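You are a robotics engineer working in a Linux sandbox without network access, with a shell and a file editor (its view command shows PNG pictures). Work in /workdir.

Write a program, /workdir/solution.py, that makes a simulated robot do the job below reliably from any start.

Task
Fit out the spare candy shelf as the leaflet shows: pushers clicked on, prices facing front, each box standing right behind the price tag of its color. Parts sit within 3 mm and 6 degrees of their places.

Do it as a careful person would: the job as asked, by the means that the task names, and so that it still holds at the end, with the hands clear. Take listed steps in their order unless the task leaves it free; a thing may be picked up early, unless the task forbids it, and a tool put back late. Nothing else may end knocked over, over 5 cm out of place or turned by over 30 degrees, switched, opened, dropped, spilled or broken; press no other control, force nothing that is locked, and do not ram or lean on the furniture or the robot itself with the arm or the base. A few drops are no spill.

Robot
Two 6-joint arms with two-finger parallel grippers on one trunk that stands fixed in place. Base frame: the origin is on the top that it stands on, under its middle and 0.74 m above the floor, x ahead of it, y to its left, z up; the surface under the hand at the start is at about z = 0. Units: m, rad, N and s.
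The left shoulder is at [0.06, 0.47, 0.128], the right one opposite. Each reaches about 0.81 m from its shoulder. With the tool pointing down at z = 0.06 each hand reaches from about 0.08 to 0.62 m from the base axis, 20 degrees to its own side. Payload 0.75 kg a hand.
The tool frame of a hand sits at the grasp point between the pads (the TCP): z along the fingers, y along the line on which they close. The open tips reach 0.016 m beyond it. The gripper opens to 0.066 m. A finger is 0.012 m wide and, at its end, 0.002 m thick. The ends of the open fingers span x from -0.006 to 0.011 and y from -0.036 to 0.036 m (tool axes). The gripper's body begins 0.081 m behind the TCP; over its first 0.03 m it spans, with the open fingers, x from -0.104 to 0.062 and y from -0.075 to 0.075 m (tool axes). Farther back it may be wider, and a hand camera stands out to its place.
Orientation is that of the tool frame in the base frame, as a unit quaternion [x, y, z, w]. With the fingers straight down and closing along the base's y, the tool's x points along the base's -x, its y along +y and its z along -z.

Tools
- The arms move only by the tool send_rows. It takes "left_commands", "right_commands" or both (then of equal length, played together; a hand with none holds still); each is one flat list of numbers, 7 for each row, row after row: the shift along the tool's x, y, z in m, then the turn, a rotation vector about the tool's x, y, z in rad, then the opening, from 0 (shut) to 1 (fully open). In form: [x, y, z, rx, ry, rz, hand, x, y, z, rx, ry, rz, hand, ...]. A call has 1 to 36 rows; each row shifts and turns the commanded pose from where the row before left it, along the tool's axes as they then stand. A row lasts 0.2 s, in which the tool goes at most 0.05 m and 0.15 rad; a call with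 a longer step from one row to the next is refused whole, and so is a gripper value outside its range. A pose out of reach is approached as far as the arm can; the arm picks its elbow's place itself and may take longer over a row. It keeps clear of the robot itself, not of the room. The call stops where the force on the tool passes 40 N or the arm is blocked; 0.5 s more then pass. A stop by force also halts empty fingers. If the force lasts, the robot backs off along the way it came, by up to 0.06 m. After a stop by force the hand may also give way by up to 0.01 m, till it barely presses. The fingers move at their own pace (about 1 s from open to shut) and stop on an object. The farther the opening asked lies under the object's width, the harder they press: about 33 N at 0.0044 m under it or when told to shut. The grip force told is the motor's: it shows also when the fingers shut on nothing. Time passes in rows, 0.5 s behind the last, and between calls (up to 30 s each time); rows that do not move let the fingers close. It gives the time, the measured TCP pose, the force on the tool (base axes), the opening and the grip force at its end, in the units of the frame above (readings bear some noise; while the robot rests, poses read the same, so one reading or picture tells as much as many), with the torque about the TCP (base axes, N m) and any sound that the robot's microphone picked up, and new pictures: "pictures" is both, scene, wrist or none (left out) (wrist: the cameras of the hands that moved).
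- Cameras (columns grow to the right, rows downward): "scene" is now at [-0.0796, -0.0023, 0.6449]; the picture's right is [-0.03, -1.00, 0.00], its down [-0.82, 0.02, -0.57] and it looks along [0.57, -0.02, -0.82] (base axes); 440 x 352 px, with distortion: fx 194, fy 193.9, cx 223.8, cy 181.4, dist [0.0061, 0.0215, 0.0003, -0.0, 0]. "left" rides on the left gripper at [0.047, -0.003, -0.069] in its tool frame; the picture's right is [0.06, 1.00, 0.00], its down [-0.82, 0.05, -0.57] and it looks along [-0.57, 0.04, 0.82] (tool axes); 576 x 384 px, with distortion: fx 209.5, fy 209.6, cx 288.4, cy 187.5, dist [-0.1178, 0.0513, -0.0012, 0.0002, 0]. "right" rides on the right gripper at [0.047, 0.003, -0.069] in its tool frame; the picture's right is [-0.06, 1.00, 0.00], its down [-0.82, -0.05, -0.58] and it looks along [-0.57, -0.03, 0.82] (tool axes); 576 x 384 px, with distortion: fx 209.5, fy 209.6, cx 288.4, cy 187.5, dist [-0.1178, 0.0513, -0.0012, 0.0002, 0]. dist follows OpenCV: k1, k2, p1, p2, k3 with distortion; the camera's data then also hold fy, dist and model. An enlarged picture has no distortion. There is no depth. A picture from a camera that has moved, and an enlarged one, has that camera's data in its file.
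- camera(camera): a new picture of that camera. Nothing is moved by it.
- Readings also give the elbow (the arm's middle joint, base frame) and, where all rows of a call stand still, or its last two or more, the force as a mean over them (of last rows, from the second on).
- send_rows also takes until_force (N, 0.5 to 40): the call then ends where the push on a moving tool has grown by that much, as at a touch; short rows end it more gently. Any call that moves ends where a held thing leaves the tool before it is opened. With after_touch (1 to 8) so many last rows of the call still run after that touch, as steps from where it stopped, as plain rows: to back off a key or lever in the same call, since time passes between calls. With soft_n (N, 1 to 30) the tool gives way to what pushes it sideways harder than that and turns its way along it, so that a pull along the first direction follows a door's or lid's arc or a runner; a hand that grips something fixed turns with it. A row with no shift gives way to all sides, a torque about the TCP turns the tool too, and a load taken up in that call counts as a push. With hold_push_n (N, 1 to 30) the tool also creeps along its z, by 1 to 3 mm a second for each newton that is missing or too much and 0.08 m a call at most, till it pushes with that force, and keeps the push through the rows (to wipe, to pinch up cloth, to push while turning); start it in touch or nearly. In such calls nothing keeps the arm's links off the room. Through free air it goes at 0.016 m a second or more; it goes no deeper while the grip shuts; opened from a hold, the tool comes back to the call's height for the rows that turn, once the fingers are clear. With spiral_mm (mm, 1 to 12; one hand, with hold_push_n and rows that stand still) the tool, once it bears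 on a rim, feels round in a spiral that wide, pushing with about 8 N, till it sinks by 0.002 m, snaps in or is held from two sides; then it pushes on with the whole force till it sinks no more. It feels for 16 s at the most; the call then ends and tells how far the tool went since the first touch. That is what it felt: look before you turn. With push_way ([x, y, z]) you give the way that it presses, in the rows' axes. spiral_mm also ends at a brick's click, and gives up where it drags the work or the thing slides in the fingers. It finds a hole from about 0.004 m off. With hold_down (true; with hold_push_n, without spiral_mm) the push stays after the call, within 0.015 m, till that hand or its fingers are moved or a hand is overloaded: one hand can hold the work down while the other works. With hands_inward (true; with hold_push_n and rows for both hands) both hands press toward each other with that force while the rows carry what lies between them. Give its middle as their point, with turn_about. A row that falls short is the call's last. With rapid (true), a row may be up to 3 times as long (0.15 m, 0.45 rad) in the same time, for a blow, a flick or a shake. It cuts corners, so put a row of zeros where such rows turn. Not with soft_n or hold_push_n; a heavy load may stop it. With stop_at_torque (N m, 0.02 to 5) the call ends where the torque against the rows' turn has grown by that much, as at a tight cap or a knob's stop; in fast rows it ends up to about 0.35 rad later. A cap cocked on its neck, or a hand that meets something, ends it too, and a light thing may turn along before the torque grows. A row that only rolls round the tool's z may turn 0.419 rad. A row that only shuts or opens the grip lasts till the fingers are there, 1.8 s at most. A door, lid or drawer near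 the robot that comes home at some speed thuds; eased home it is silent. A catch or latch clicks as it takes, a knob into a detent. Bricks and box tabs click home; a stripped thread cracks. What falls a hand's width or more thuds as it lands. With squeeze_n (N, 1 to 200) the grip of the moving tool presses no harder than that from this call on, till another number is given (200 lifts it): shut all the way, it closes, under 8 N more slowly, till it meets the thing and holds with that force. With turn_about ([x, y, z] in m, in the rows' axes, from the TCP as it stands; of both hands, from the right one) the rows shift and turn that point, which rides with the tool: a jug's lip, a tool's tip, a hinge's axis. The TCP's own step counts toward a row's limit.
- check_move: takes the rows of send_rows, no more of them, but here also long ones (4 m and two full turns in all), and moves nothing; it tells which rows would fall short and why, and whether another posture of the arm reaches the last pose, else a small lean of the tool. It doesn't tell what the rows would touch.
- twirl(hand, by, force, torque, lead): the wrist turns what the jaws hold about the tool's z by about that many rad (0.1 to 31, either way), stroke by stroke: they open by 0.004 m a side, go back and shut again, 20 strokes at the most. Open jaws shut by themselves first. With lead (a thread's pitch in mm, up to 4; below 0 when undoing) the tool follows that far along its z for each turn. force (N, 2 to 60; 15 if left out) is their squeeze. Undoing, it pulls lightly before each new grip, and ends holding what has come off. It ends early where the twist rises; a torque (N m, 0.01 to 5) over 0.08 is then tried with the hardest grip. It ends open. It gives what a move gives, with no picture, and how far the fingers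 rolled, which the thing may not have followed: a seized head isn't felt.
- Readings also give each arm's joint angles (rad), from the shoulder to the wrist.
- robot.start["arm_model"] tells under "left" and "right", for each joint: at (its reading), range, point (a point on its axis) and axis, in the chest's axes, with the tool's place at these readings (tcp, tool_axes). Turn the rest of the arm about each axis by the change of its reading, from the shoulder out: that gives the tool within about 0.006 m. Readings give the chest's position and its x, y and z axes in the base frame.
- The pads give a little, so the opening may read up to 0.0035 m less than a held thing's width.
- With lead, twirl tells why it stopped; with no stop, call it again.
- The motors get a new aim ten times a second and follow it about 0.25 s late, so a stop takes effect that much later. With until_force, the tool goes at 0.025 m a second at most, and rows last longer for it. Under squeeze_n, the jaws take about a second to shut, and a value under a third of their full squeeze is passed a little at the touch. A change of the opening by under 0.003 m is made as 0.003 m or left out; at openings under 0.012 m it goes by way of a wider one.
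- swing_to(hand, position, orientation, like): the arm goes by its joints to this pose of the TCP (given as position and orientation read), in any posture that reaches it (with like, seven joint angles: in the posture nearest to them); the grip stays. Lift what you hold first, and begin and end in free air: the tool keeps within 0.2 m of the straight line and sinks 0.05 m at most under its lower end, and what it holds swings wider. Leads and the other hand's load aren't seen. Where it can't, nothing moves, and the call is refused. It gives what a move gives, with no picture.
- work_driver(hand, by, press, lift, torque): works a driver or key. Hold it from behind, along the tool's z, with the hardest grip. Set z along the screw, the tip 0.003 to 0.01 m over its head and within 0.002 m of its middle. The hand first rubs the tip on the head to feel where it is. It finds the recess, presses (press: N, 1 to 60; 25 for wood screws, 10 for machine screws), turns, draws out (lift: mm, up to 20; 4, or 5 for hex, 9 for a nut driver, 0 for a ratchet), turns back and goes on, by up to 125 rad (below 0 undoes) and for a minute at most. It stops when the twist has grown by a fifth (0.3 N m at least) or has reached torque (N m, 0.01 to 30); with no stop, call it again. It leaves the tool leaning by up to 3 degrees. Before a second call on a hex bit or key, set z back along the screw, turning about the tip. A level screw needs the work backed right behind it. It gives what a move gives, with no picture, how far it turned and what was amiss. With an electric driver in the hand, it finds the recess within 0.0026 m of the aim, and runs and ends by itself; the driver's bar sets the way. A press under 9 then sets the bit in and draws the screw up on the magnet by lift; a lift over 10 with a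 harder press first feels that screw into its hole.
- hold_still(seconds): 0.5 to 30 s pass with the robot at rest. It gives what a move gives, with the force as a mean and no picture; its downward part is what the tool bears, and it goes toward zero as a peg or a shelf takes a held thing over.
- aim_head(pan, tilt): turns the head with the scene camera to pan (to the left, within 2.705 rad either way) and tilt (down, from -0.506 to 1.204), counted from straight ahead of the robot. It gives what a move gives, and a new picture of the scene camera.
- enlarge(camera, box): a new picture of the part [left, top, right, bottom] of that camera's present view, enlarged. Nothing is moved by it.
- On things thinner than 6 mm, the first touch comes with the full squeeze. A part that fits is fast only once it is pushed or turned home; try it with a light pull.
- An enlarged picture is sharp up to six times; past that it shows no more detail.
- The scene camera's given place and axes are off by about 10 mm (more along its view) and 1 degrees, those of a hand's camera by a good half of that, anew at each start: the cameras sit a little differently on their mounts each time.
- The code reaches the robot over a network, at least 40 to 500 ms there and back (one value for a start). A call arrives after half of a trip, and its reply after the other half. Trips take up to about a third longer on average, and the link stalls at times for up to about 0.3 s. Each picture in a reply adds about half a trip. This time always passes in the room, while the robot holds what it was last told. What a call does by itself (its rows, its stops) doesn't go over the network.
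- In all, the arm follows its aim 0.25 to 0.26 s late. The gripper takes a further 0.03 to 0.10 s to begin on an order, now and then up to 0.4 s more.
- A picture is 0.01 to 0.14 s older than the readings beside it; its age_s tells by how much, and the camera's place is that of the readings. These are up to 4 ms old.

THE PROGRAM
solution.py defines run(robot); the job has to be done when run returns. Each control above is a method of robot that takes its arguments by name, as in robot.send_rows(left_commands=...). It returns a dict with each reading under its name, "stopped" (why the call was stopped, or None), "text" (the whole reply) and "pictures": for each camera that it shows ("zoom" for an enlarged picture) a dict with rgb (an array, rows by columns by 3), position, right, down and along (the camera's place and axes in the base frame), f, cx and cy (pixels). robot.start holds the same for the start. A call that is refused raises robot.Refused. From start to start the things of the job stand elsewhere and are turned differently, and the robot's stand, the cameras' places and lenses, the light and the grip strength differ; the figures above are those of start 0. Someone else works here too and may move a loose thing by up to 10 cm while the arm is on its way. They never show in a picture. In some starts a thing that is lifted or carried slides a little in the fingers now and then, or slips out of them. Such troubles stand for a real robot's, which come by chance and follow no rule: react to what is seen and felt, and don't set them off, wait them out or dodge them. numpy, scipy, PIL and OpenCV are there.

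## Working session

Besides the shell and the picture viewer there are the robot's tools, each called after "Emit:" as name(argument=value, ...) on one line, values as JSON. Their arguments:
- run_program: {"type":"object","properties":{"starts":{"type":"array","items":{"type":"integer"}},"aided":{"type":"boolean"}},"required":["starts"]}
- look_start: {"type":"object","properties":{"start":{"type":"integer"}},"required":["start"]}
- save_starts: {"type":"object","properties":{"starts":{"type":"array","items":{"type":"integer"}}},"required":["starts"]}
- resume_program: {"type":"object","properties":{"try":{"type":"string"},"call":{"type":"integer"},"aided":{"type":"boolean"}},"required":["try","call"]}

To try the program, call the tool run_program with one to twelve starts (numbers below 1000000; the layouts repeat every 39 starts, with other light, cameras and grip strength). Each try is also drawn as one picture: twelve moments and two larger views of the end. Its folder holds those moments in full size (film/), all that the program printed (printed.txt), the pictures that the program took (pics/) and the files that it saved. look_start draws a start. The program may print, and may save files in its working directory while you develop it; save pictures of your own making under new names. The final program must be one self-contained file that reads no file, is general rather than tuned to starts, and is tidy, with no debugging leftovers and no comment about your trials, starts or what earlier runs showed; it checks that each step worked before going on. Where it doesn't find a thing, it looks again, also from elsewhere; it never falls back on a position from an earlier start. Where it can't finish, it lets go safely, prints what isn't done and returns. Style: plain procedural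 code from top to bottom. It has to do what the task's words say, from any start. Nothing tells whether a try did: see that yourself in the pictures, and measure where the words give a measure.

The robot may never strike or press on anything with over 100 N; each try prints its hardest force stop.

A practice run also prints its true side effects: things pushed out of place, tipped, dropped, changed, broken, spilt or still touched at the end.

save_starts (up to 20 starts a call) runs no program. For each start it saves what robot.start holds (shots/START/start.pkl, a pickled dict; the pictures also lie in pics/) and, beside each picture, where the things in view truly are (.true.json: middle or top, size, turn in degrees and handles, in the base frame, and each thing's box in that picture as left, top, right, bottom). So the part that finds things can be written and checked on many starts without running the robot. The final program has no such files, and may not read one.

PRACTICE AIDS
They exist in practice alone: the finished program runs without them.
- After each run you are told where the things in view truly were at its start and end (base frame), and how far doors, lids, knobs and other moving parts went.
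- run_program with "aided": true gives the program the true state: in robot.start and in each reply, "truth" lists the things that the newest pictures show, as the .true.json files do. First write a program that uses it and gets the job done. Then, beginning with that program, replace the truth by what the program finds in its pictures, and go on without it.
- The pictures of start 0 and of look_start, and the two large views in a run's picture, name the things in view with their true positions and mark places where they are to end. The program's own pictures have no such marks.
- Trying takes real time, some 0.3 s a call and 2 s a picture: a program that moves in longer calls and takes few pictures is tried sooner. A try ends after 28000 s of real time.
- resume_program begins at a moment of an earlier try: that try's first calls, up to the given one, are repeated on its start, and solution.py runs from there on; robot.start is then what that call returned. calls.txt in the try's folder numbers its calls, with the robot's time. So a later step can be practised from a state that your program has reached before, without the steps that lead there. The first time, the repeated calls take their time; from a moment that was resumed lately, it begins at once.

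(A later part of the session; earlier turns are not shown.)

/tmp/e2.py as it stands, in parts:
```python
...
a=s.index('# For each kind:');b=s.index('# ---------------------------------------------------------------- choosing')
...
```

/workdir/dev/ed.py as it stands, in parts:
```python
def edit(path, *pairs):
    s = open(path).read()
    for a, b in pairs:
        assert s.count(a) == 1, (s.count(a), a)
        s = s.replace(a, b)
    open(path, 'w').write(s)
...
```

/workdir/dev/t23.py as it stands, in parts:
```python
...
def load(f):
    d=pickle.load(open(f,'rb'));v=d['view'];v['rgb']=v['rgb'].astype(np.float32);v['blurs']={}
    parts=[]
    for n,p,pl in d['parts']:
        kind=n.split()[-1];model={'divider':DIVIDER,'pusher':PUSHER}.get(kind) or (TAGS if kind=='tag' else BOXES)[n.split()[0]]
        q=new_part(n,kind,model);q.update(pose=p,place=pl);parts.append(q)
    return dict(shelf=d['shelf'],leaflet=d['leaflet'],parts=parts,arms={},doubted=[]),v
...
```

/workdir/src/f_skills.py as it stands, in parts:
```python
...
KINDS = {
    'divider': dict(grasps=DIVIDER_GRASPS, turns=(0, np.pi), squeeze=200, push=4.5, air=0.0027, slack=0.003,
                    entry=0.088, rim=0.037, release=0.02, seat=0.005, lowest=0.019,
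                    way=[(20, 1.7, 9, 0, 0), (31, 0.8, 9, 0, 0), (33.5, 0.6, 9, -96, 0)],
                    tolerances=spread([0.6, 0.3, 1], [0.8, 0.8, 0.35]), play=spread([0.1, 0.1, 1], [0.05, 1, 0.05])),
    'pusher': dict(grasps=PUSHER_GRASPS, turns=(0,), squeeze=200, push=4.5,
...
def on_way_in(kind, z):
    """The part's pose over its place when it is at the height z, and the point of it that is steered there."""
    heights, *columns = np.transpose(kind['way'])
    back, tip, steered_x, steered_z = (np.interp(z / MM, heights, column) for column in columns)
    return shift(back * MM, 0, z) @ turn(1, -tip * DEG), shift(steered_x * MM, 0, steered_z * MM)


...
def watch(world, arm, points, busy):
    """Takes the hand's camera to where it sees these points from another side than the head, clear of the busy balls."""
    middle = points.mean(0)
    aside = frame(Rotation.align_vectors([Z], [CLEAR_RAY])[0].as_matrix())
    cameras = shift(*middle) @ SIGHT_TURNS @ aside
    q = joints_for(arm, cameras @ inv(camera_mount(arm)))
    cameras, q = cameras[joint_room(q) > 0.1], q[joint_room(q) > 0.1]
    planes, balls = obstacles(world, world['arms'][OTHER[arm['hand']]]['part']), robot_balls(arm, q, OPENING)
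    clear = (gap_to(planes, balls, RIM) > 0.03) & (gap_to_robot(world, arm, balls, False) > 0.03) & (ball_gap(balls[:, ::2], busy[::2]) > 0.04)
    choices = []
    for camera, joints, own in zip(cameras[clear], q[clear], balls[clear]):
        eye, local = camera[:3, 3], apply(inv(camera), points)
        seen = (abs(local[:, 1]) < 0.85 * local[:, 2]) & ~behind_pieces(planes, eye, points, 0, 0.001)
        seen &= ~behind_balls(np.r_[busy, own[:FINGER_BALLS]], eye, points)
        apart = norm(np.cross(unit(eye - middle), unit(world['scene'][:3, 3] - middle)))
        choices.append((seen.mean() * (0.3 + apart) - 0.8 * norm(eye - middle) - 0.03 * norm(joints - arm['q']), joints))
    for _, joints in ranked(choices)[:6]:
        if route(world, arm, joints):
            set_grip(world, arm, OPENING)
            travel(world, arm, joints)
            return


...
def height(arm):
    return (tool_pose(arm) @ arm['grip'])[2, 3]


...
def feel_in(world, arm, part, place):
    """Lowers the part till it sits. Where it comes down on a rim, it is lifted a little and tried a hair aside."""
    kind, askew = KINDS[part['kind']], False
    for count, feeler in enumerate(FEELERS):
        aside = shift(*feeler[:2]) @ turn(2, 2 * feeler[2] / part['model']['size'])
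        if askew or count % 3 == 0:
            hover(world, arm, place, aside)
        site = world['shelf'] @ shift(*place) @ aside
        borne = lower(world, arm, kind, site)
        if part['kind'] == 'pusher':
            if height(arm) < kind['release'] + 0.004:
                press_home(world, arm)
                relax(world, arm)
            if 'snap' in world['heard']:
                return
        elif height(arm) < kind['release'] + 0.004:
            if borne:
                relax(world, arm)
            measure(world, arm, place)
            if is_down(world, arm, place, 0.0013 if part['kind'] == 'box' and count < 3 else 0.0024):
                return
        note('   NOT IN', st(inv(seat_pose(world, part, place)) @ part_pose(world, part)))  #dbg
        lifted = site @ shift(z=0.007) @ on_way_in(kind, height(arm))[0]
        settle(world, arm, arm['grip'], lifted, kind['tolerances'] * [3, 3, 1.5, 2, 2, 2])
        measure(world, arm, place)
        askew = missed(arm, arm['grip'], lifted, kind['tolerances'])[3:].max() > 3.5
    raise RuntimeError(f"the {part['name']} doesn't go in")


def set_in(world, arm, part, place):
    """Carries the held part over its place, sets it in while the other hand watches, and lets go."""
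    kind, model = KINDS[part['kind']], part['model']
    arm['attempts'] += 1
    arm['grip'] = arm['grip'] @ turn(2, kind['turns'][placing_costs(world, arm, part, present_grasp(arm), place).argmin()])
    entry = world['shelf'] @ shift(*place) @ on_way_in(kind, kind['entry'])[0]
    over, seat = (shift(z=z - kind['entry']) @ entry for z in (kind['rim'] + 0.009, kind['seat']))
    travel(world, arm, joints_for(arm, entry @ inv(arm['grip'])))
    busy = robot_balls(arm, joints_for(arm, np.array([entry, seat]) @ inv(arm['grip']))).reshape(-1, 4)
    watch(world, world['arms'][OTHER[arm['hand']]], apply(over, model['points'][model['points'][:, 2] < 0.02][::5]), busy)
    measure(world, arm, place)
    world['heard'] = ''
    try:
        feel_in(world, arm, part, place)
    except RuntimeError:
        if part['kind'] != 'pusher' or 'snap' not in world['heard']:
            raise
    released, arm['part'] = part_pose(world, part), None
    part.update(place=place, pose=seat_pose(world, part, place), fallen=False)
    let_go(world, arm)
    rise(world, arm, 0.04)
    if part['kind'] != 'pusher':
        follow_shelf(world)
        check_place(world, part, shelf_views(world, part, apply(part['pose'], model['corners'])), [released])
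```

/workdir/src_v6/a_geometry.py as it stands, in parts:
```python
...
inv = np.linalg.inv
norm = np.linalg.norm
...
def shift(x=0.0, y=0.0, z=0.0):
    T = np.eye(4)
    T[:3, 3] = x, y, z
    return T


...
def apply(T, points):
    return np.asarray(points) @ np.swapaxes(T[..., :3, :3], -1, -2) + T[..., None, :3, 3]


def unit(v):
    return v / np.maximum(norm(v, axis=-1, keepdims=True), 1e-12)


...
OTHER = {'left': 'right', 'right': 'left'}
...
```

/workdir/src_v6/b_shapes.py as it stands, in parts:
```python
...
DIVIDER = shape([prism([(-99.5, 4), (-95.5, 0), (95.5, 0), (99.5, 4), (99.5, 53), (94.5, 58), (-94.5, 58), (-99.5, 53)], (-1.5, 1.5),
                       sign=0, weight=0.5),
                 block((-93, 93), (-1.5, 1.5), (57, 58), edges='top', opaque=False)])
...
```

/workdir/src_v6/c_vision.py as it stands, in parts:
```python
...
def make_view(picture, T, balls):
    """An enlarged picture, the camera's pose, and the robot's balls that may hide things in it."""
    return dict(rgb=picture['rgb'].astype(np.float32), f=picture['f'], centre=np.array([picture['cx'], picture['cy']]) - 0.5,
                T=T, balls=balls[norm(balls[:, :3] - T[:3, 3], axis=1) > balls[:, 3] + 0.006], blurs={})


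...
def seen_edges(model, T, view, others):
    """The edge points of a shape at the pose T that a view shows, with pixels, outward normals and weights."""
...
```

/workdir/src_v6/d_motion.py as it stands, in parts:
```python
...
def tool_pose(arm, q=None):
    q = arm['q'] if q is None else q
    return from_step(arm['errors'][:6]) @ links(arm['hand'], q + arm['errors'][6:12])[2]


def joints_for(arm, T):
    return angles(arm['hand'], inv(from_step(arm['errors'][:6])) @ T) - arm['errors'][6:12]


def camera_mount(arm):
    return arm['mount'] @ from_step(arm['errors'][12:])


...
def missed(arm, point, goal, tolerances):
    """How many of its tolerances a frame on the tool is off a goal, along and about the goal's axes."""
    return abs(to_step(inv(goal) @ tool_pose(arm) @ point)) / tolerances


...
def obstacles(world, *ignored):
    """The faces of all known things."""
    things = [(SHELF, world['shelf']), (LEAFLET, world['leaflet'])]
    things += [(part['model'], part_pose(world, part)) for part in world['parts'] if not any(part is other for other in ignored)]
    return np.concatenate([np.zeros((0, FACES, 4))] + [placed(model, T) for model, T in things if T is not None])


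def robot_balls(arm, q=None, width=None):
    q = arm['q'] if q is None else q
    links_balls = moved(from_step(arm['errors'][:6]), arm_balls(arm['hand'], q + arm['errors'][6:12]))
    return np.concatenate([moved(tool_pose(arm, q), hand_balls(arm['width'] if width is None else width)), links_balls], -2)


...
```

```bash
cd /workdir && python3 - <<'E'
exec(open('dev/ed.py').read())
edit('src/f_skills.py',
('''    """Takes the hand's camera to where it sees these points from another side than the head, clear of the busy balls."""
    middle = points.mean(0)
''','''    """Takes the hand's camera to where it sees these points from another side than the other cameras do, clear of the busy balls."""
    middle, other = points.mean(0), world['arms'][OTHER[arm['hand']]]
'''),
("obstacles(world, world['arms'][OTHER[arm['hand']]]['part']), robot_balls","obstacles(world, other['part']), robot_balls"),
('''        choices.append((seen.mean() * (0.3 + apart) - ''','''        sideways = min(1, 0.25 + 2.5 * abs(unit(eye - middle) @ tool_pose(other)[:3, 1]))
        choices.append((seen.mean() * (0.3 + apart) * sideways - '''),
('''    watch(world, world['arms'][OTHER[arm['hand']]], apply(over, model['points'][model['points'][:, 2] < 0.02][::5]), busy)
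''','''    watched = model['corners'] if model is DIVIDER else model['points'][model['points'][:, 2] < 0.02][::5]
    watch(world, world['arms'][OTHER[arm['hand']]], apply(over, watched), busy)
'''),
("        askew = missed(arm, arm['grip'], lifted, kind['tolerances'])[3:].max() > 3.5","        askew = missed(arm, arm['grip'], lifted, kind['tolerances'])[3:].max() > 3.5 or height(arm) > kind['rim'] + 0.013"))
E
cat dev/lib.py | head -20; cat > dev/t69.py <<'E'
from t25 import *
import lib
got=[]
G=watch.__globals__
G['route']=lambda *a:True;G['set_grip']=lambda *a:None;G['travel']=lambda w,a,q:got.append(q)
for run in sorted(glob.glob('runs/02[135]_*')):
    if run=='runs/023_start141':continue
    line=[];last=None
    for f in sorted(glob.glob(run+'/*_grip.pkl')):
        d=pickle.load(open(f,'rb'))
        if len(d['views'])<3 or d['kind']!='divider' or d['T'][2,3]<0.07:continue
        arms={h:dict(a,part=None) for h,a in d['arms'].items()};a=[a for a in arms.values() if a['holds']][0];b=arms[OTHER[a['hand']]]
        G['obstacles']=lambda *x:d['others'];world=dict(arms=arms,scene=d['views'][0]['T'],shelf=d['shelf']);kind=KINDS['divider']
        place=(0,np.sign((inv(d['shelf'])@d['T'])[1,3])*0.0405)
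        entry = world['shelf'] @ shift(*place) @ on_way_in(kind, kind['entry'])[0]
        over, seat = (shift(z=z - kind['entry']) @ entry for z in (kind['rim'] + 0.009, kind['seat']))
        busy = robot_balls(a, joints_for(a, np.array([entry, seat]) @ inv(a['grip']))).reshape(-1, 4)
        got.clear();watch(world,b,apply(over,DIVIDER['corners']),busy);o=[]
        for q in (b['q'],got[0]):
            C=tool_pose(b,q)@camera_mount(b);balls=np.r_[robot_balls(b,q),robot_balls(a,joints_for(a,over@inv(a['grip'])))]
            v=make_view(dict(rgb=np.zeros((384,576,3)),f=215,cx=288,cy=192),C,balls);p=seen_edges(DIVIDER,over,v,d['others'])['points']
            o.append('s%.1f e%d/%d d%.0f'%(abs(unit(C[:3,3]-over[:3,3])@over[:3,1]),(p[:,0]<-.095).sum(),(p[:,0]>.095).sum(),100*norm(C[:3,3]-over[:3,3])))
        line.append(' -> '.join(o))
    print(run[5:],' | '.join(line),flush=True)
E
python3 dev/t69.py
```

```text
import glob as _g
for _f in sorted(_g.glob('/workdir/src/[a-f]_*.py')): exec(compile(open(_f).read(),_f,'exec'))
import pickle,json,time
from montage import montage
np.set_printoptions(precision=2,suppress=True,linewidth=200)
def draw(model,T,view,others=(),img=None,scale=1.5):
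    if img is None: img=cv2.resize(view['rgb'].astype(np.uint8),None,fx=scale,fy=scale,interpolation=cv2.INTER_CUBIC)
    e=seen_edges(model,T,view,others)
    if len(e['uv'])<2: return img
    off,q=find_edges(model,view,e,2)
    for uv,o,qq in zip(e['uv'],off,q):
        c=(0,255,0) if qq>0.3 and abs(o)<1 else (255,255,0) if qq>0.3 else (255,0,255)
        cv2.circle(img,tuple(np.round(((uv+0.5)*scale-0.5)*16).astype(int).tolist()),14,c,-1,cv2.LINE_AA,4)
    return img
def st(T): s=to_step(T);return np.r_[s[:3]*1000,s[3:]/DEG]
NOB=np.zeros((0,4))
021_start117 s0.8 e18/21 d20 -> s0.7 e20/40 d21 | s0.9 e14/8 d20 -> s0.8 e20/20 d28
021_start118 s0.7 e20/11 d20 -> s0.7 e20/22 d21 | s0.7 e20/13 d19 -> s0.7 e20/22 d28
021_start121 s0.8 e12/10 d20 -> s0.7 e20/22 d21 | s0.9 e19/20 d27 -> s0.8 e20/20 d28
021_start122 s0.8 e20/26 d20 -> s0.8 e20/22 d21 | s0.0 e0/38 d19 -> s0.8 e20/20 d28
021_start123 s0.7 e20/19 d26 -> s0.8 e20/40 d28 | s0.7 e12/16 d20 -> s0.7 e20/22 d21
021_start124 s0.7 e8/14 d20 -> s0.7 e20/22 d21 | s0.1 e0/22 d19 -> s0.9 e20/20 d28
021_start125 s0.7 e20/14 d20 -> s0.8 e20/22 d28 | s0.7 e20/16 d20 -> s0.7 e20/22 d28
021_start126 s0.8 e20/22 d26 -> s0.8 e20/22 d28 | s0.8 e4/7 d19 -> s0.6 e20/22 d21
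021_start127 s0.8 e14/6 d19 -> s0.7 e20/40 d21 | s0.9 e10/2 d20 -> s0.7 e20/40 d21
021_start128 s0.5 e20/14 d19 -> s0.6 e20/22 d21 | s0.7 e20/14 d20 -> s0.6 e20/22 d21
021_start129 s0.8 e20/13 d19 -> s0.6 e20/22 d21 | s0.8 e9/10 d20 -> s0.7 e19/22 d28
021_start130 s0.9 e20/20 d27 -> s0.8 e20/22 d28 | s0.9 e14/8 d20 -> s0.8 e19/20 d28
023_start131 s0.7 e17/8 d20 -> s0.7 e20/22 d28 | s0.9 e19/20 d20 -> s0.9 e20/20 d28
023_start132 s0.7 e20/12 d19 -> s0.6 e20/22 d21 | s0.7 e20/13 d20 -> s0.6 e20/22 d21
023_start133 s0.8 e10/22 d19 -> s0.7 e20/22 d21 | s0.9 e16/7 d20 -> s0.8 e20/20 d28
023_start134 s0.7 e20/10 d20 -> s0.7 e20/22 d21 | s0.9 e20/15 d20 -> s0.8 e20/20 d21
023_start136 s0.8 e2/10 d20 -> s0.6 e20/22 d21 | s0.9 e20/20 d20 -> s0.8 e22/20 d29
023_start140 s0.8 e20/11 d20 -> s0.7 e20/22 d21
023_start142 s0.8 e20/22 d26 -> s0.8 e20/22 d28 | s0.7 e7/10 d19 -> s0.7 e20/22 d28
023_start143 s0.8 e13/13 d19 -> s0.8 e20/40 d28 | s0.9 e20/20 d20 -> s0.8 e22/20 d28
023_start144 s0.7 e17/14 d20 -> s0.7 e20/7 d21 | s0.7 e18/15 d20 -> s0.7 e20/22 d28
023_start145 s0.8 e8/8 d20 -> s0.8 e20/22 d21 | s0.9 e19/20 d20 -> s0.9 e18/22 d28
023_start148 s0.8 e20/18 d27 -> s0.8 e20/22 d28 | s0.8 e14/26 d20 -> s0.7 e20/36 d21
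025_start129 s0.8 e20/13 d20 -> s0.7 e20/22 d21 | s0.7 e20/13 d20 -> s0.7 e20/22 d21
025_start136 s0.8 e1/10 d19 -> s0.6 e20/22 d21 | s0.9 e20/20 d20 -> s0.8 e22/20 d28
025_start141 s0.9 e20/20 d27 -> s0.8 e20/22 d28
025_start149 s0.8 e14/14 d20 -> s0.7 e20/40 d21 | s0.8 e10/24 d20 -> s0.7 e20/40 d21
025_start151 s0.8 e20/22 d27 -> s0.8 e20/22 d28 | s0.7 e20/14 d20 -> s0.6 e20/22 d21
025_start152 s0.8 e20/14 d27 -> s0.8 e20/22 d28
025_start156 s0.8 e14/15 d20 -> s0.7 e20/40 d21 | s0.0 e7/40 d19 -> s0.8 e18/22 d28
025_start157 s0.8 e20/11 d20 -> s0.8 e20/22 d28 | s0.7 e20/12 d20 -> s0.7 e20/22 d28
025_start158 s0.5 e20/13 d20 -> s0.7 e20/22 d21 | s0.7 e20/14 d20 -> s0.7 e20/22 d21
025_start159 s0.6 e18/13 d19 -> s0.6 e20/22 d21 | s0.8 e13/20 d19 -> s0.7 e20/22 d21
025_start160 s0.8 e7/12 d20 -> s0.7 e20/22 d21 | s0.0 e3/40 d19 -> s0.8 e20/20 d28
025_start161 s0.7 e20/15 d19 -> s0.6 e20/22 d28
```

```bash
cd /workdir && ls && wc -l src/* && cat src/f_skills.py
```

```text
ba.pkl
ba2.pkl
ba3.pkl
ba4.pkl
ba5.pkl
build.py
cal.pkl
dev
m1.png
m2.png
m3.png
m4.png
montage.py
pics
runs
scene.pkl
shots
solution.py
src
src_v1
src_v2
src_v3
src_v4
src_v5
src_v6
start0
   107 src/a_geometry.py
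   171 src/b_shapes.py
   314 src/c_vision.py
   271 src/d_motion.py
   363 src/e_find.py
   517 src/f_skills.py
   165 src/g_main.py
    46 src/z_debug.py
  1954 total


# ---------------------------------------------------------------- ways to hold the parts (millimetres)

STAND_OFF = 0.06
LIFT = 0.07
PADS = np.array([0.002, 0, TIP / 2])


def pinches(closing, width, outward, tips, leans=range(-60, 61, 15), cost=0.0):
    """Grasps that close along one axis, with the fingertips at one of these places, coming from outward or leaning."""
    grasps = []
    for tip, lean, flip in itertools.product(tips, leans, (1, -1)):
        inward = -Rotation.from_rotvec(closing * lean * DEG).apply(outward)
        pose = frame(np.c_[np.cross(flip * closing, inward), flip * closing, inward], np.array(tip) * MM) @ shift(-0.002, 0, -TIP)
        grasps.append((pose, width * MM, cost + abs(lean) / 120))
    return grasps


def grasp_table(model, grasps, least_gap=0.001):
    poses, widths, costs = map(np.array, zip(*grasps))
    openings = np.minimum(widths + 0.012, OPENING)
    balls = moved(poses, np.array([hand_balls(opening) for opening in openings]))
    keep = (plane_distance(model['planes'], balls[..., :3]) - balls[..., 3]).min(1) > least_gap
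    costs = costs + norm(apply(poses, [PADS])[:, 0] - model['middle'], axis=1) / 0.04
    return dict(poses=poses[keep], widths=widths[keep], openings=openings[keep], balls=balls[keep], costs=costs[keep])


def both(grasps_on):
    return grasps_on(1) + grasps_on(-1)


DIVIDER_GRASPS = grasp_table(DIVIDER, pinches(Y, 3, Z, [(x, 0, 37) for x in (-50, -25, 0, 25, 50)])
                             + pinches(Y, 3, -Z, [(x, 0, 21) for x in (-35, 0, 35)])
                             + both(lambda s: pinches(Z, 58, s * Y, [(x, -s * 0.8, 29) for x in range(-48, 49, 12)], [0], 2)))
PUSHER_GRASPS = grasp_table(PUSHER, pinches(X, 3.8, Z, [(-18.3, y, 45) for y in (-12, 0, 12)])
                            + both(lambda s: pinches(X, 3.8, s * Y, [(-18.3, s * 11, z) for z in (28, 48)]))
                            + pinches(Y, 30, X, [(-4, 0, 7)], range(-45, 46, 15), 0.5) + pinches(Y, 30, -Z, [(0, 0, 13)], cost=1)
                            + pinches(Y, 56, -X, [(-8, 0, 30)], cost=2))
TAG_GRASPS = grasp_table(TAGS['red'], pinches(X, 3, Z, [(0, y, z) for y in (-17, -9, 0, 9, 17) for z in (22, 26)], range(-56, 57, 8))
                         + pinches(X, 3, -Z, [(0, 0, 15)]) + both(lambda s: pinches(X, 3, s * Y, [(0, s * 9, 19)]))
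                         + both(lambda s: pinches(Y, 50, s * X, [(-s * 0.8, 0, z) for z in (8, 19, 30)], (-20, -8, 0, 8, 20), 2))
                         + both(lambda s: pinches(Z, 38, s * X, [(-s * 0.8, y, 19) for y in (-18, 18)], (-8, 0, 8), 2)))
BOX_GRASPS = grasp_table(BOXES['red'], pinches(X, 26, Z, [(0, y, z) for y in (-12, 0, 12) for z in (66, 72)])
                         + pinches(X, 26, -Z, [(0, 0, 24)]) + both(lambda s: pinches(X, 26, s * Y, [(0, s * 6, z) for z in (26, 66)]))
                         + both(lambda s: pinches(Y, 62, s * X, [(0, 0, z) for z in (26, 36, 46, 56, 66)], range(-30, 31, 15), 3)))

# For each kind, as heights over the shelf's foot: where it is carried in, meets its rim, is let go, rests, and how low it may be led.
# Its way in lists, for some heights, how far back it keeps, how far its front is tipped down and which point (x, z) is steered.
# 'push' is the force that tells that it has come down, 'air' the gap that may then be left under it; 'play' is how freely it can
# move once it is in its place, 'slack' how far from there it may be seen.
KINDS = {
    'divider': dict(grasps=DIVIDER_GRASPS, turns=(0, np.pi), squeeze=200, push=4.5, air=0.0027, slack=0.003,
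                    entry=0.088, rim=0.037, release=0.02, seat=0.005, lowest=0.019,
                    way=[(20, 1.7, 9, 0, 0), (31, 0.8, 9, 0, 0), (33.5, 0.6, 9, -96, 0)],
                    tolerances=spread([0.6, 0.3, 1], [0.8, 0.8, 0.35]), play=spread([0.1, 0.1, 1], [0.05, 1, 0.05])),
    'pusher': dict(grasps=PUSHER_GRASPS, turns=(0,), squeeze=200, push=4.5,
                   entry=0.074, rim=0.016, release=0.009, seat=0.009, lowest=0.003, way=[(9, 0, 0, 0, 0)],
                   tolerances=spread([0.3, 0.3, 1], [0.7, 0.7, 0.8])),
    'tag': dict(grasps=TAG_GRASPS, turns=(0,), squeeze=200, push=6, air=0.0027, slack=0.0028,
                entry=0.05, rim=0.02, release=0.008, seat=0.008, lowest=0.002, way=[(8, 0, 0, 0, 0)],
                tolerances=spread([0.3, 0.35, 1], [0.7, 1.0, 0.5]), play=spread([0.3, 0.3, 0.7], [1, 3, 0.2])),
    'box': dict(grasps=BOX_GRASPS, turns=(0, np.pi), squeeze=9, push=3.5, air=0.0037, slack=0.0023,
                entry=0.072, rim=0.0218, release=0.005, seat=0.005, lowest=0.0057, way=[(12, -0.4, 0, 0, 46), (20, 2, 0, 0, 0)],
                tolerances=spread([0.5, 0.5, 1.2], [0.8, 0.8, 0.8]), play=spread([3, 3, 0.02], [0.02, 0.02, 3])),
}


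# ---------------------------------------------------------------- choosing the grasps

def awkwardness(q):
    return 0.25 / np.maximum(joint_room(q) + 0.1, 0.01)


def grasp_costs(world, arm, part, grasps, T, lift):
    """How awkward each grasp is with the part at the pose T; infinite where the hand can't come, go or lift."""
    tools = T @ grasps['poses']
    q = joints_for(arm, np.array([tools, tools @ shift(z=-STAND_OFF / 2), tools @ shift(z=-STAND_OFF), shift(z=lift) @ tools]))
    costs = np.full(len(tools), np.inf)
    planes, ground = obstacles(world, part), apply(T, part['model']['corners'])[:, 2].min()
    for i in np.flatnonzero((joint_room(q).min(0) > 0.03) & (abs(q - q[0]).max((0, 2)) < 0.9)):
        balls = np.r_[robot_balls(arm, q[:, i], grasps['openings'][i]), robot_balls(arm, q[:1, i], grasps['widths'][i])]
        gap = min(gap_to(planes, balls[:, :FINGER_BALLS], min(ground, TRAY_FLOOR) - 0.002).min(),
                  gap_to(planes, balls[:, FINGER_BALLS:], RIM).min() - 0.004, gap_to_robot(world, arm, balls, False).min() - 0.01)
        if gap > 0.001:
            costs[i] = grasps['costs'][i] + awkwardness(q[:, i]).max() + 0.003 / gap
    return costs


def on_way_in(kind, z):
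    """The part's pose over its place when it is at the height z, and the point of it that is steered there."""
    heights, *columns = np.transpose(kind['way'])
    back, tip, steered_x, steered_z = (np.interp(z / MM, heights, column) for column in columns)
    return shift(back * MM, 0, z) @ turn(1, -tip * DEG), shift(steered_x * MM, 0, steered_z * MM)


def seat_pose(world, part, place):
    return world['shelf'] @ shift(*place, KINDS[part['kind']]['seat'])


def placing_costs(world, arm, part, grasps, place):
    """The cost of each grasp at the place, for each way round that the part fits there."""
    kind = KINDS[part['kind']]
    middle = shift(z=part['model']['middle'][2])
    T = seat_pose(world, part, place) @ middle @ frame(on_way_in(kind, kind['rim'])[0][:3, :3]) @ inv(middle)
    return np.array([grasp_costs(world, arm, part, grasps, T @ turn(2, angle), kind['entry'] - kind['seat']) for angle in kind['turns']])


def present_grasp(arm):
    return grasp_table(arm['part']['model'], [(inv(arm['grip']), arm['held'], 0)], -1)


def sharing_costs(grasps, others):
    """For each two grasps, how awkward it is for both hands to hold the part at once."""
    if 'sharing' not in grasps:
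        balls = others['balls'].astype(np.float32)
        gaps = np.array([ball_gap(balls, one) for one in grasps['balls'].astype(np.float32)])
        grasps['sharing'] = np.where(gaps > 0.004, 4 + 0.02 / np.maximum(gaps, 0.004), np.inf)
    return grasps['sharing']


MEETINGS = np.array([frame(R, place) for R in Rotation.random(900, 0).as_matrix()
                     for place in ((0.22, 0, 0.2), (0.3, 0, 0.2), (0.28, 0.08, 0.22), (0.28, -0.08, 0.22))])


def meeting(world, part, giver, held, taken):
    """Joint angles at which the giver offers the part, held by the tool pose held, for the other hand's grasp taken."""
    taker, grasps = world['arms'][OTHER[giver['hand']]], KINDS[part['kind']]['grasps']
    poses = MEETINGS @ shift(*-part['model']['middle'])
    tools = poses @ held, poses @ grasps['poses'][taken]
    q = np.array([joints_for(arm, np.array([T, T @ shift(z=-STAND_OFF)])) for arm, T in zip((giver, taker), tools)])
    costs = awkwardness(q).max(1).sum(0) + sum(T[:, 2, 2] for T in tools) + 0.15 * abs(q[:, 0, :, 3]).sum(0)
    costs[(joint_room(q).min((0, 1)) < 0.15) | (abs(q[:, 0] - q[:, 1]).max((0, 2)) > 0.9)] = np.inf
    planes = obstacles(world, part)
    for i in np.argsort(costs)[:min(40, np.isfinite(costs).sum())]:
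        mine, theirs = robot_balls(giver, q[0, :, i], 0.03), robot_balls(taker, q[1, :, i], 0.03)
        if (min(gap_to(planes, mine, RIM).min(), gap_to(planes, theirs, RIM).min(), gap_to_robot(world, giver, mine, False).min(),
                gap_to_robot(world, taker, theirs, False).min()) > 0.025
                and ball_gap(mine[:, FINGER_BALLS:], theirs[0, FINGER_BALLS:]).min() > 0.015):
            return q[0, 0, i]
    return None


def plan(world, part, place):
    """The cheapest chain of (hand, grasp) that takes the part from where it is to its place, with its cost."""
    arms, grasps, giver = world['arms'], KINDS[part['kind']]['grasps'], holder(world, part)
    last = {hand: placing_costs(world, arm, part, grasps, place).min(0) for hand, arm in arms.items()}
    if giver:
        opening, first = present_grasp(giver), {giver['hand']: np.zeros(1)}
        direct = {giver['hand']: placing_costs(world, giver, part, opening, place).min(0) + 8 * giver['attempts']}
    else:
        opening, first = grasps, {hand: grasp_costs(world, arm, part, grasps, part['pose'], LIFT) + part['shunned'][hand]
                                  for hand, arm in arms.items()}
        direct = {hand: first[hand] + last[hand] for hand in HANDS}
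    chains = [(costs.min(), [(hand, costs.argmin())]) for hand, costs in direct.items()]
    if min(chains)[0] > 9:
        passing = sharing_costs(grasps, grasps) + grasps['costs'][:, None] + 1
        rest, tails = last, {hand: [[(hand, j)] for j in range(len(passing))] for hand in HANDS}
        for _ in range(3):
            for hand in first:
                total = first[hand][:, None] + sharing_costs(opening, grasps) + rest[OTHER[hand]] + part['shunned'][OTHER[hand]]
                chains += [(total[i, j], [(hand, i)] + tails[OTHER[hand]][j])
                           for i, j in zip(*np.unravel_index(np.argsort(total, None)[:40], total.shape))]
            onward = {hand: passing + rest[OTHER[hand]] for hand in HANDS}
            rest = {hand: onward[hand].min(1) for hand in HANDS}
            tails = {hand: [[(hand, j)] + tails[OTHER[hand]][k] for j, k in enumerate(onward[hand].argmin(1))] for hand in HANDS}
    for cost, chain in sorted(chains, key=lambda item: item[0]):
        if cost < np.inf and all(meeting(world, part, arms[hand], table['poses'][i], j) is not None
                                 for table, (hand, i), (_, j) in zip((opening, grasps, grasps), chain, chain[1:])):
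            return cost, chain
    return np.inf, []


# ---------------------------------------------------------------- taking a part

IN_THE_HAND = spread([3, 1.2, 3], [1, 6, 1])


def rise(world, arm, height):
    """Goes straight up, as far as the arm reaches."""
    path = straight(arm, tool_pose(arm), shift(z=height) @ tool_pose(arm))
    count = np.cumprod(joint_room(path) > min(0, joint_room(path[0]) - 0.05)).sum()
    if count > 1:
        drive(world, arm, path[:count], 0.5)


def let_go(world, arm):
    """Opens the fingers a little and draws them back."""
    part = arm['part']
    if part:
        part['pose'], arm['part'] = part_pose(world, part), None
    set_grip(world, arm, min(arm['width'] + 0.013, OPENING))
    slide(world, arm, tool_pose(arm) @ shift(z=-STAND_OFF))


def slid_poses(model, expected, pads, views, others):
    """The poses into which a part may have slid and swung between the pads that best suit the views from the side."""
    poses = pads @ turn(1, np.arange(-0.6, 0.6, 0.005 / model['size'])) @ inv(pads) @ expected
    slides = slide_grid(pads[:3, [0, 2]].T, 0.024, 0.002)
    scores = sum(slide_scores(model, poses, view, np.log(view['rgb'] + 20) @ model['tint'], others, slides, 0.002)
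                 * abs(unit(view['T'][:3, 3] - pads[:3, 3]) @ pads[:3, 1]) for view in views)
    guesses = []
    for _ in range(14):
        i, j = np.unravel_index(scores.argmax(), scores.shape)
        scores[max(i - 1, 0):i + 2, norm(slides - slides[j], axis=1) < 0.005] = 0
        guesses.append(shift(*slides[j]) @ poses[i])
    return guesses


def see_grip(world, arm, views):
    """Measures how the part sits in the hand, where it may have slid."""
    model, others, pads = arm['part']['model'], obstacles(world, arm['part']), tool_pose(arm) @ shift(*PADS)
    expected, results = part_pose(world, arm['part']), []
    for widely in (False, True):
        for start in slid_poses(model, expected, pads, views, others) if widely else [expected]:
            T = fit(model, start, views, others, belief(start, pads, IN_THE_HAND), (5, 3, 2, 1.2, 0.8, 0.6))[0]
            slid = norm(apply(T, model['corners']) - apply(expected, model['corners']), axis=1).mean()
            results.append((likeness(model, T, views, others) - 2 * slid, T))
        score, T = ranked(results)[0]
        if score > 0.55 and model is not DIVIDER:
            break
    dbg(world, 'grip', arm['part'], T, views, f"like {score:.2f} moved {st(inv(tool_pose(arm)) @ T @ inv(arm['grip']))}")  #dbg
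    if score < 0.3:
        raise RuntimeError(f"the {arm['part']['name']} can't be made out in the hand")
    arm['grip'] = inv(tool_pose(arm)) @ T


def held_views(world, arm):
    corners = apply(part_pose(world, arm['part']), arm['part']['model']['corners'])
    return [look(world, camera, corners) for camera in (arm['hand'], 'scene')]


def show(world, arm):
    """Holds a part's faces up to the head in turn, until its print has been read."""
    part, poses = arm['part'], MEETINGS @ shift(*-arm['part']['model']['middle'])
    for side in (1, -1, 1, -1):
        q = joints_for(arm, poses @ inv(arm['grip']))
        facing = side * (unit(MEETINGS[:, :3, 3] - world['scene'][:3, 3]) * poses[:, :3, 0]).sum(1)
        costs = awkwardness(q) - 2 * facing + world['chance'].random(len(q))
        q = q[np.argsort(costs)[:30]]
        q = q[(joint_room(q) > 0.05) & (clearance(world, arm, q, False) > 0.03)]
        if len(q):
            travel(world, arm, q[0])
            views = held_views(world, arm)
            see_grip(world, arm, views)
            for view in views:
                read_print(world, part, view)
        if not part['unread']:
< truncated lines 285-292 >
...l']['rests'][::-1] + leaning_poses(part['model'])
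             for spot in (part['origin'], (0.14, 0.1), (0.14, -0.1)) for angle in np.arange(0, 360, 30) * DEG]
    others = obstacles(world, part)
    for T in poses:
        if plane_distance(others, apply(T, part['model']['points'])).min() > 0.01 and grasp_costs(world, arm, part, grasp, T, LIFT)[0] < np.inf:
            travel(world, arm, joints_for(arm, shift(z=LIFT) @ T @ inv(arm['grip'])))
            slide(world, arm, T @ inv(arm['grip']), 0.3)
            let_go(world, arm)
            part.update(pose=None, fallen=True)
            return
    raise RuntimeError(f"there is no room to put the {part['name']} down")


def close_on(world, arm, part, index):
    """Steers the open fingers round a part by the hand's camera and shuts them. Gives the part's pose."""
    kind, model = KINDS[part['kind']], part['model']
    grasp, width = kind['grasps']['poses'][index], kind['grasps']['widths'][index]
    pose, others = part_pose(world, part), obstacles(world, part)
    for back in (0.03, 0):
        views = [look(world, arm['hand'], apply(pose, model['corners']))]
        found = best_poses(model, [pose], views, others, spread(3, 2) if holder(world, part) else spread([5, 5, 2], [1, 1, 4]))
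        dbg(world, 'take', part, found[0][1] if found else pose, views, f"like {found[0][0]:.2f} moved {st(inv(pose) @ found[0][1])}" if found else 'none')  #dbg
        if not found or found[0][0] < 0.28:
            if not holder(world, part):
                doubt(world, part)
            raise RuntimeError(f"the {part['name']} is not where it was")
        pose = found[0][1]
        goal = pose @ grasp @ shift(z=-back)
        slide(world, arm, goal, 0.3)
        if norm(tool_pose(arm)[:3, 3] - goal[:3, 3]) > 0.008:
            raise RuntimeError(f"something is in the way of the fingers at the {part['name']}")
        settle(world, arm, np.eye(4), goal, spread([1.5, 0.8, 1.5], [1, 1.5, 0.8]))
    by_edges = width > 10 * np.ptp(model['corners'], axis=0).min()
    if by_edges:
        glide(world, arm, np.eye(4), goal @ shift(z=0.003), spread(1, 1))
    set_grip(world, arm, 0, squeeze_n=15 if by_edges else kind['squeeze'])
    note('   closed', arm['width'], st(inv(goal) @ tool_pose(arm)))  #dbg
    if abs(arm['width'] - width + 0.001) > 0.0015 + 0.08 * width:
        raise RuntimeError(f"the fingers missed the {part['name']}")
    return pose


def take(world, arm, part, index):
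    """Takes a part that stands free or that the other hand offers."""
    grasps, giver = KINDS[part['kind']]['grasps'], holder(world, part)
    grasp = grasps['poses'][index]
    stand_off = part_pose(world, part) @ grasp @ shift(z=-STAND_OFF)
    set_grip(world, arm, grasps['openings'][index])
    travel(world, arm, joints_for(arm, stand_off))
    try:
        pose = close_on(world, arm, part, index)
    except RuntimeError:
        part['shunned'][arm['hand']][index] += 1.5
        set_grip(world, arm, grasps['openings'][index])
        slide(world, arm, stand_off)
        raise
    grip = from_step(to_step(inv(tool_pose(arm)) @ pose @ grasp) * [1, 0, 1, 0, 1, 0]) @ inv(grasp)
    arm.update(part=part, grip=grip, held=arm['width'], attempts=0)
    if giver:
        giver['part'] = None
        let_go(world, giver)
    else:
        part['origin'] = middle_of(part['model'], pose)[:2]
        rise(world, arm, LIFT)


# ---------------------------------------------------------------- setting a part into the shelf

SIGHT_TURNS = np.array([turn(2, bearing) @ turn(1, np.pi / 2 + pitch) @ turn(2, roll) @ shift(z=-distance)
                        for bearing, pitch, roll, distance in itertools.product(np.arange(0, 360, 15) * DEG, np.array([25, 40, 55]) * DEG,
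                                                                                np.arange(0, 360, 45) * DEG, (0.2, 0.27))])


def watch(world, arm, points, busy):
    """Takes the hand's camera to where it sees these points from another side than the other cameras do, clear of the busy balls."""
    middle, other = points.mean(0), world['arms'][OTHER[arm['hand']]]
    aside = frame(Rotation.align_vectors([Z], [CLEAR_RAY])[0].as_matrix())
    cameras = shift(*middle) @ SIGHT_TURNS @ aside
    q = joints_for(arm, cameras @ inv(camera_mount(arm)))
    cameras, q = cameras[joint_room(q) > 0.1], q[joint_room(q) > 0.1]
    planes, balls = obstacles(world, other['part']), robot_balls(arm, q, OPENING)
    clear = (gap_to(planes, balls, RIM) > 0.03) & (gap_to_robot(world, arm, balls, False) > 0.03) & (ball_gap(balls[:, ::2], busy[::2]) > 0.04)
    choices = []
    for camera, joints, own in zip(cameras[clear], q[clear], balls[clear]):
        eye, local = camera[:3, 3], apply(inv(camera), points)
        seen = (abs(local[:, 1]) < 0.85 * local[:, 2]) & ~behind_pieces(planes, eye, points, 0, 0.001)
        seen &= ~behind_balls(np.r_[busy, own[:FINGER_BALLS]], eye, points)
        apart = norm(np.cross(unit(eye - middle), unit(world['scene'][:3, 3] - middle)))
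        sideways = min(1, 0.25 + 2.5 * abs(unit(eye - middle) @ tool_pose(other)[:3, 1]))
        choices.append((seen.mean() * (0.3 + apart) * sideways - 0.8 * norm(eye - middle) - 0.03 * norm(joints - arm['q']), joints))
    for _, joints in ranked(choices)[:6]:
        if route(world, arm, joints):
            set_grip(world, arm, OPENING)
            travel(world, arm, joints)
            return


def fitted_shelf(world, parts):
    """The shelf and these parts in it as one shape."""
    model = dict(SHELF)
    for part in parts:
        T, own = inv(world['shelf']) @ part['pose'], part['model']
        more = dict(own, points=apply(T, own['points']), planes=placed(own, T), sign=0 * own['sign'], weight=0.2 * own['weight'],
                    **{key: own[key] @ T[:3, :3].T for key in ('along', 'upper', 'lower')})
        for key in ('points', 'along', 'upper', 'lower', 'rounding', 'sign', 'weight', 'creased', 'top', 'planes'):
            model[key] = np.concatenate([model[key], more[key]])
    return model


def shelf_views(world, part, points):
    """Views of these points of a part from the head and the hands, each placed exactly by the shelf that it shows."""
    fixed = [other for other in world['parts'] if other['place'] and other['kind'] != 'box' and other is not part]
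    shelf, model, others = world['shelf'], fitted_shelf(world, fixed), obstacles(world, *fixed)[len(SHELF['planes']):]
    prior = belief(shelf, shift(*points.mean(0)), spread(2, 0.4))
    views = []
    for camera in ['scene'] + [hand for hand, arm in world['arms'].items() if norm(arm['q'] - PARKED) > 0.2]:
        view = look(world, camera, points, 0.035)
        T, share, _ = fit(model, shelf, [view], others, prior, (3, 2, 1.2, 0.8, 0.6))
        if share < 0.55:
            starts = [shift(*nudge) @ shelf for nudge in itertools.product((-0.004, 0, 0.004), repeat=3)]
            fits = [fit(model, shelf, [view], others, prior / 4, (5, 3, 2, 1.2, 0.8, 0.6), start) for start in starts]
            T, share, _ = max(fits, key=lambda result: result[1] - 20 * norm(result[0][:3, 3] - shelf[:3, 3]))
        note('    view', camera, '%.2f' % share, st(inv(shift(*points.mean(0))) @ T @ inv(shelf) @ shift(*points.mean(0))))  #dbg
        if share > 0.38:
            view['T'] = shelf @ inv(T) @ view['T']
            views.append(view)
    return views


def height(arm):
    return (tool_pose(arm) @ arm['grip'])[2, 3]


def lower(world, arm, kind, site):
    """Lowers the held part in small steps along its way in. True if something bears it before the way ends."""
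    forces, heights = [], []
    while len(heights) < 45 and height(arm) > kind['lowest']:
        pose, steered = on_way_in(kind, max(height(arm) - 0.0022, kind['lowest'] - 0.0007))
        reply = glide(world, arm, arm['grip'] @ steered, site @ pose @ steered, kind['tolerances'] * [1, 1, 0.7, 2, 2, 2])
        forces.append(reply[arm['hand'] + '_mean force'][2])
        heights.append(height(arm))
        note('     lower', st(inv(site @ pose @ steered) @ tool_pose(arm) @ arm['grip'] @ steered)[[0, 1, 3, 4, 5]], 'z %.1f' % (1000 * height(arm)), np.array(reply[arm['hand'] + '_mean force']), extra(reply))  #dbg
        limit = kind['push'] if heights[-1] < kind['release'] + 0.004 else 4.5
        if forces[-1] > max(forces[:2]) + limit or (len(heights) > 8 and heights[-9] - heights[-1] < 0.0008):
            return True
    return False


def press_home(world, arm):
    """Pushes harder and harder from the fingertips toward the stud, until the pusher snaps on."""
    for newtons in (10, 15, 20, 25, 29, 33, 36):
        if 'snap' in world['heard']:
            return
        stud = (arm['grip'] @ shift(z=0.004))[:3, 3]
        torques = jacobian(arm['hand'], arm['q'], shift(*stud))[:3].T @ (newtons * unit(stud - PADS - 0.012 * arm['grip'][:3, 2]))
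        reply = command(world, arm, np.array([arm['q'] + torques / STIFFNESS] * 4))
        note('     press', newtons, st(inv(world['shelf']) @ tool_pose(arm) @ arm['grip']), reply[arm['hand'] + '_mean force'], extra(reply))  #dbg


def is_down(world, arm, place, slack):
    """Is the held part where it can be let go, with all of its lower corners down?"""
    kind, corners = KINDS[arm['part']['kind']], arm['part']['model']['corners']
    pose, steered = on_way_in(kind, kind['release'])
    miss = inv(world['shelf'] @ shift(*place) @ pose) @ part_pose(world, arm['part'])
    step = to_step(inv(steered) @ miss @ steered)
    return norm(step[:2]) < slack and norm(step[3:]) < 3.5 * DEG and apply(miss, corners[corners[:, 2] == 0])[:, 2].max() < kind['air']


def check_place(world, part, views, guesses=()):
    """Counts a part as loose again unless the views show it at its place, a tag with its price to the front."""
    kind, model, seat, others = KINDS[part['kind']], part['model'], part['pose'], obstacles(world, part)
    fits = [fit(model, T, views, others, belief(T, T @ shift(z=0.006), kind['play']), (6, 4, 2.5, 1.5, 1))[0] for T in (seat, *guesses)]
    score, T = ranked([(likeness(model, T, views, others), T) for T in fits])[0]
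    miss = to_step(shift(*-model['middle']) @ inv(seat) @ T @ shift(*model['middle']))
    dbg(world, 'done' if guesses else 'stock', part, T, views if guesses else [], f"like {score:.2f} off {st(from_step(miss))}")  #dbg
    if score < 0.3:
        part.update(place=None, pose=None, fallen=True)
    elif norm([*miss[:2], max(miss[2], 0)]) > kind['slack'] or norm(miss[3:]) > 5.8 * DEG:
        part.update(place=None, pose=T)
    elif part['kind'] == 'tag' and print_bands(model, T, views[0], others)[0, 1] < 0.7 * PLAIN:
        part.update(place=None, pose=T, unread=True)
    if not part['place']: note('   ASTRAY', part['name'])  #dbg


def measure(world, arm, place):
    """Sees where the shelf stands and how the part sits in the hand."""
    part = arm['part']
    follow_shelf(world)
    corners = apply(np.array([part_pose(world, part), seat_pose(world, part, place)]), part['model']['corners'])
    see_grip(world, arm, shelf_views(world, part, corners.reshape(-1, 3)))


def hover(world, arm, place, aside):
    """Takes the held part up to where it is carried in, and from there lines it up just over its rim."""
    kind, site = KINDS[arm['part']['kind']], world['shelf'] @ shift(*place) @ aside
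    if height(arm) < kind['entry'] - 0.01:
        rise(world, arm, kind['entry'] - height(arm))
    slide(world, arm, site @ on_way_in(kind, kind['entry'] - 0.004)[0] @ inv(arm['grip']), 0.3)
    pose, steered = on_way_in(kind, kind['rim'] + 0.009)
    line_up(world, arm, arm['grip'] @ steered, site @ pose @ steered, kind['tolerances'] * [3, 3, 2, 1, 1, 1], -0.012 * Z)
    measure(world, arm, place)


# How far aside a part is tried, one time after the other: along x, along y, and at its ends by turning it.
FEELERS = np.array([(0, 0, 0), (0, 0, 0), (0.3, 0.3, 0), (0, 0, -0.5), (-0.3, -0.3, -0.5), (0.3, -0.5, -0.5),
                    (0, 0, 0.5), (-0.3, 0.5, 0.5), (0, -0.8, 0.5), (0.7, 0.2, 0), (-0.7, -0.2, 0), (0, 0.8, 0)]) * MM


def feel_in(world, arm, part, place):
    """Lowers the part till it sits. Where it comes down on a rim, it is lifted a little and tried a hair aside."""
    kind, askew = KINDS[part['kind']], False
    for count, feeler in enumerate(FEELERS):
        aside = shift(*feeler[:2]) @ turn(2, 2 * feeler[2] / part['model']['size'])
        if askew or count % 3 == 0:
            hover(world, arm, place, aside)
        site = world['shelf'] @ shift(*place) @ aside
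        borne = lower(world, arm, kind, site)
        if part['kind'] == 'pusher':
            if height(arm) < kind['release'] + 0.004:
                press_home(world, arm)
                relax(world, arm)
            if 'snap' in world['heard']:
                return
        elif height(arm) < kind['release'] + 0.004:
            if borne:
                relax(world, arm)
            measure(world, arm, place)
            if is_down(world, arm, place, 0.0013 if part['kind'] == 'box' and count < 3 else 0.0024):
                return
        note('   NOT IN', st(inv(seat_pose(world, part, place)) @ part_pose(world, part)))  #dbg
        lifted = site @ shift(z=0.007) @ on_way_in(kind, height(arm))[0]
        settle(world, arm, arm['grip'], lifted, kind['tolerances'] * [3, 3, 1.5, 2, 2, 2])
        measure(world, arm, place)
        askew = missed(arm, arm['grip'], lifted, kind['tolerances'])[3:].max() > 3.5 or height(arm) > kind['rim'] + 0.013
    raise RuntimeError(f"the {part['name']} doesn't go in")


def set_in(world, arm, part, place):
    """Carries the held part over its place, sets it in while the other hand watches, and lets go."""
    kind, model = KINDS[part['kind']], part['model']
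    arm['attempts'] += 1
    arm['grip'] = arm['grip'] @ turn(2, kind['turns'][placing_costs(world, arm, part, present_grasp(arm), place).argmin()])
    entry = world['shelf'] @ shift(*place) @ on_way_in(kind, kind['entry'])[0]
    over, seat = (shift(z=z - kind['entry']) @ entry for z in (kind['rim'] + 0.009, kind['seat']))
    travel(world, arm, joints_for(arm, entry @ inv(arm['grip'])))
    busy = robot_balls(arm, joints_for(arm, np.array([entry, seat]) @ inv(arm['grip']))).reshape(-1, 4)
    watched = model['corners'] if model is DIVIDER else model['points'][model['points'][:, 2] < 0.02][::5]
    watch(world, world['arms'][OTHER[arm['hand']]], apply(over, watched), busy)
    measure(world, arm, place)
    world['heard'] = ''
    try:
        feel_in(world, arm, part, place)
    except RuntimeError:
        if part['kind'] != 'pusher' or 'snap' not in world['heard']:
            raise
    released, arm['part'] = part_pose(world, part), None
    part.update(place=place, pose=seat_pose(world, part, place), fallen=False)
    let_go(world, arm)
    rise(world, arm, 0.04)
    if part['kind'] != 'pusher':
        follow_shelf(world)
        check_place(world, part, shelf_views(world, part, apply(part['pose'], model['corners'])), [released])
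```

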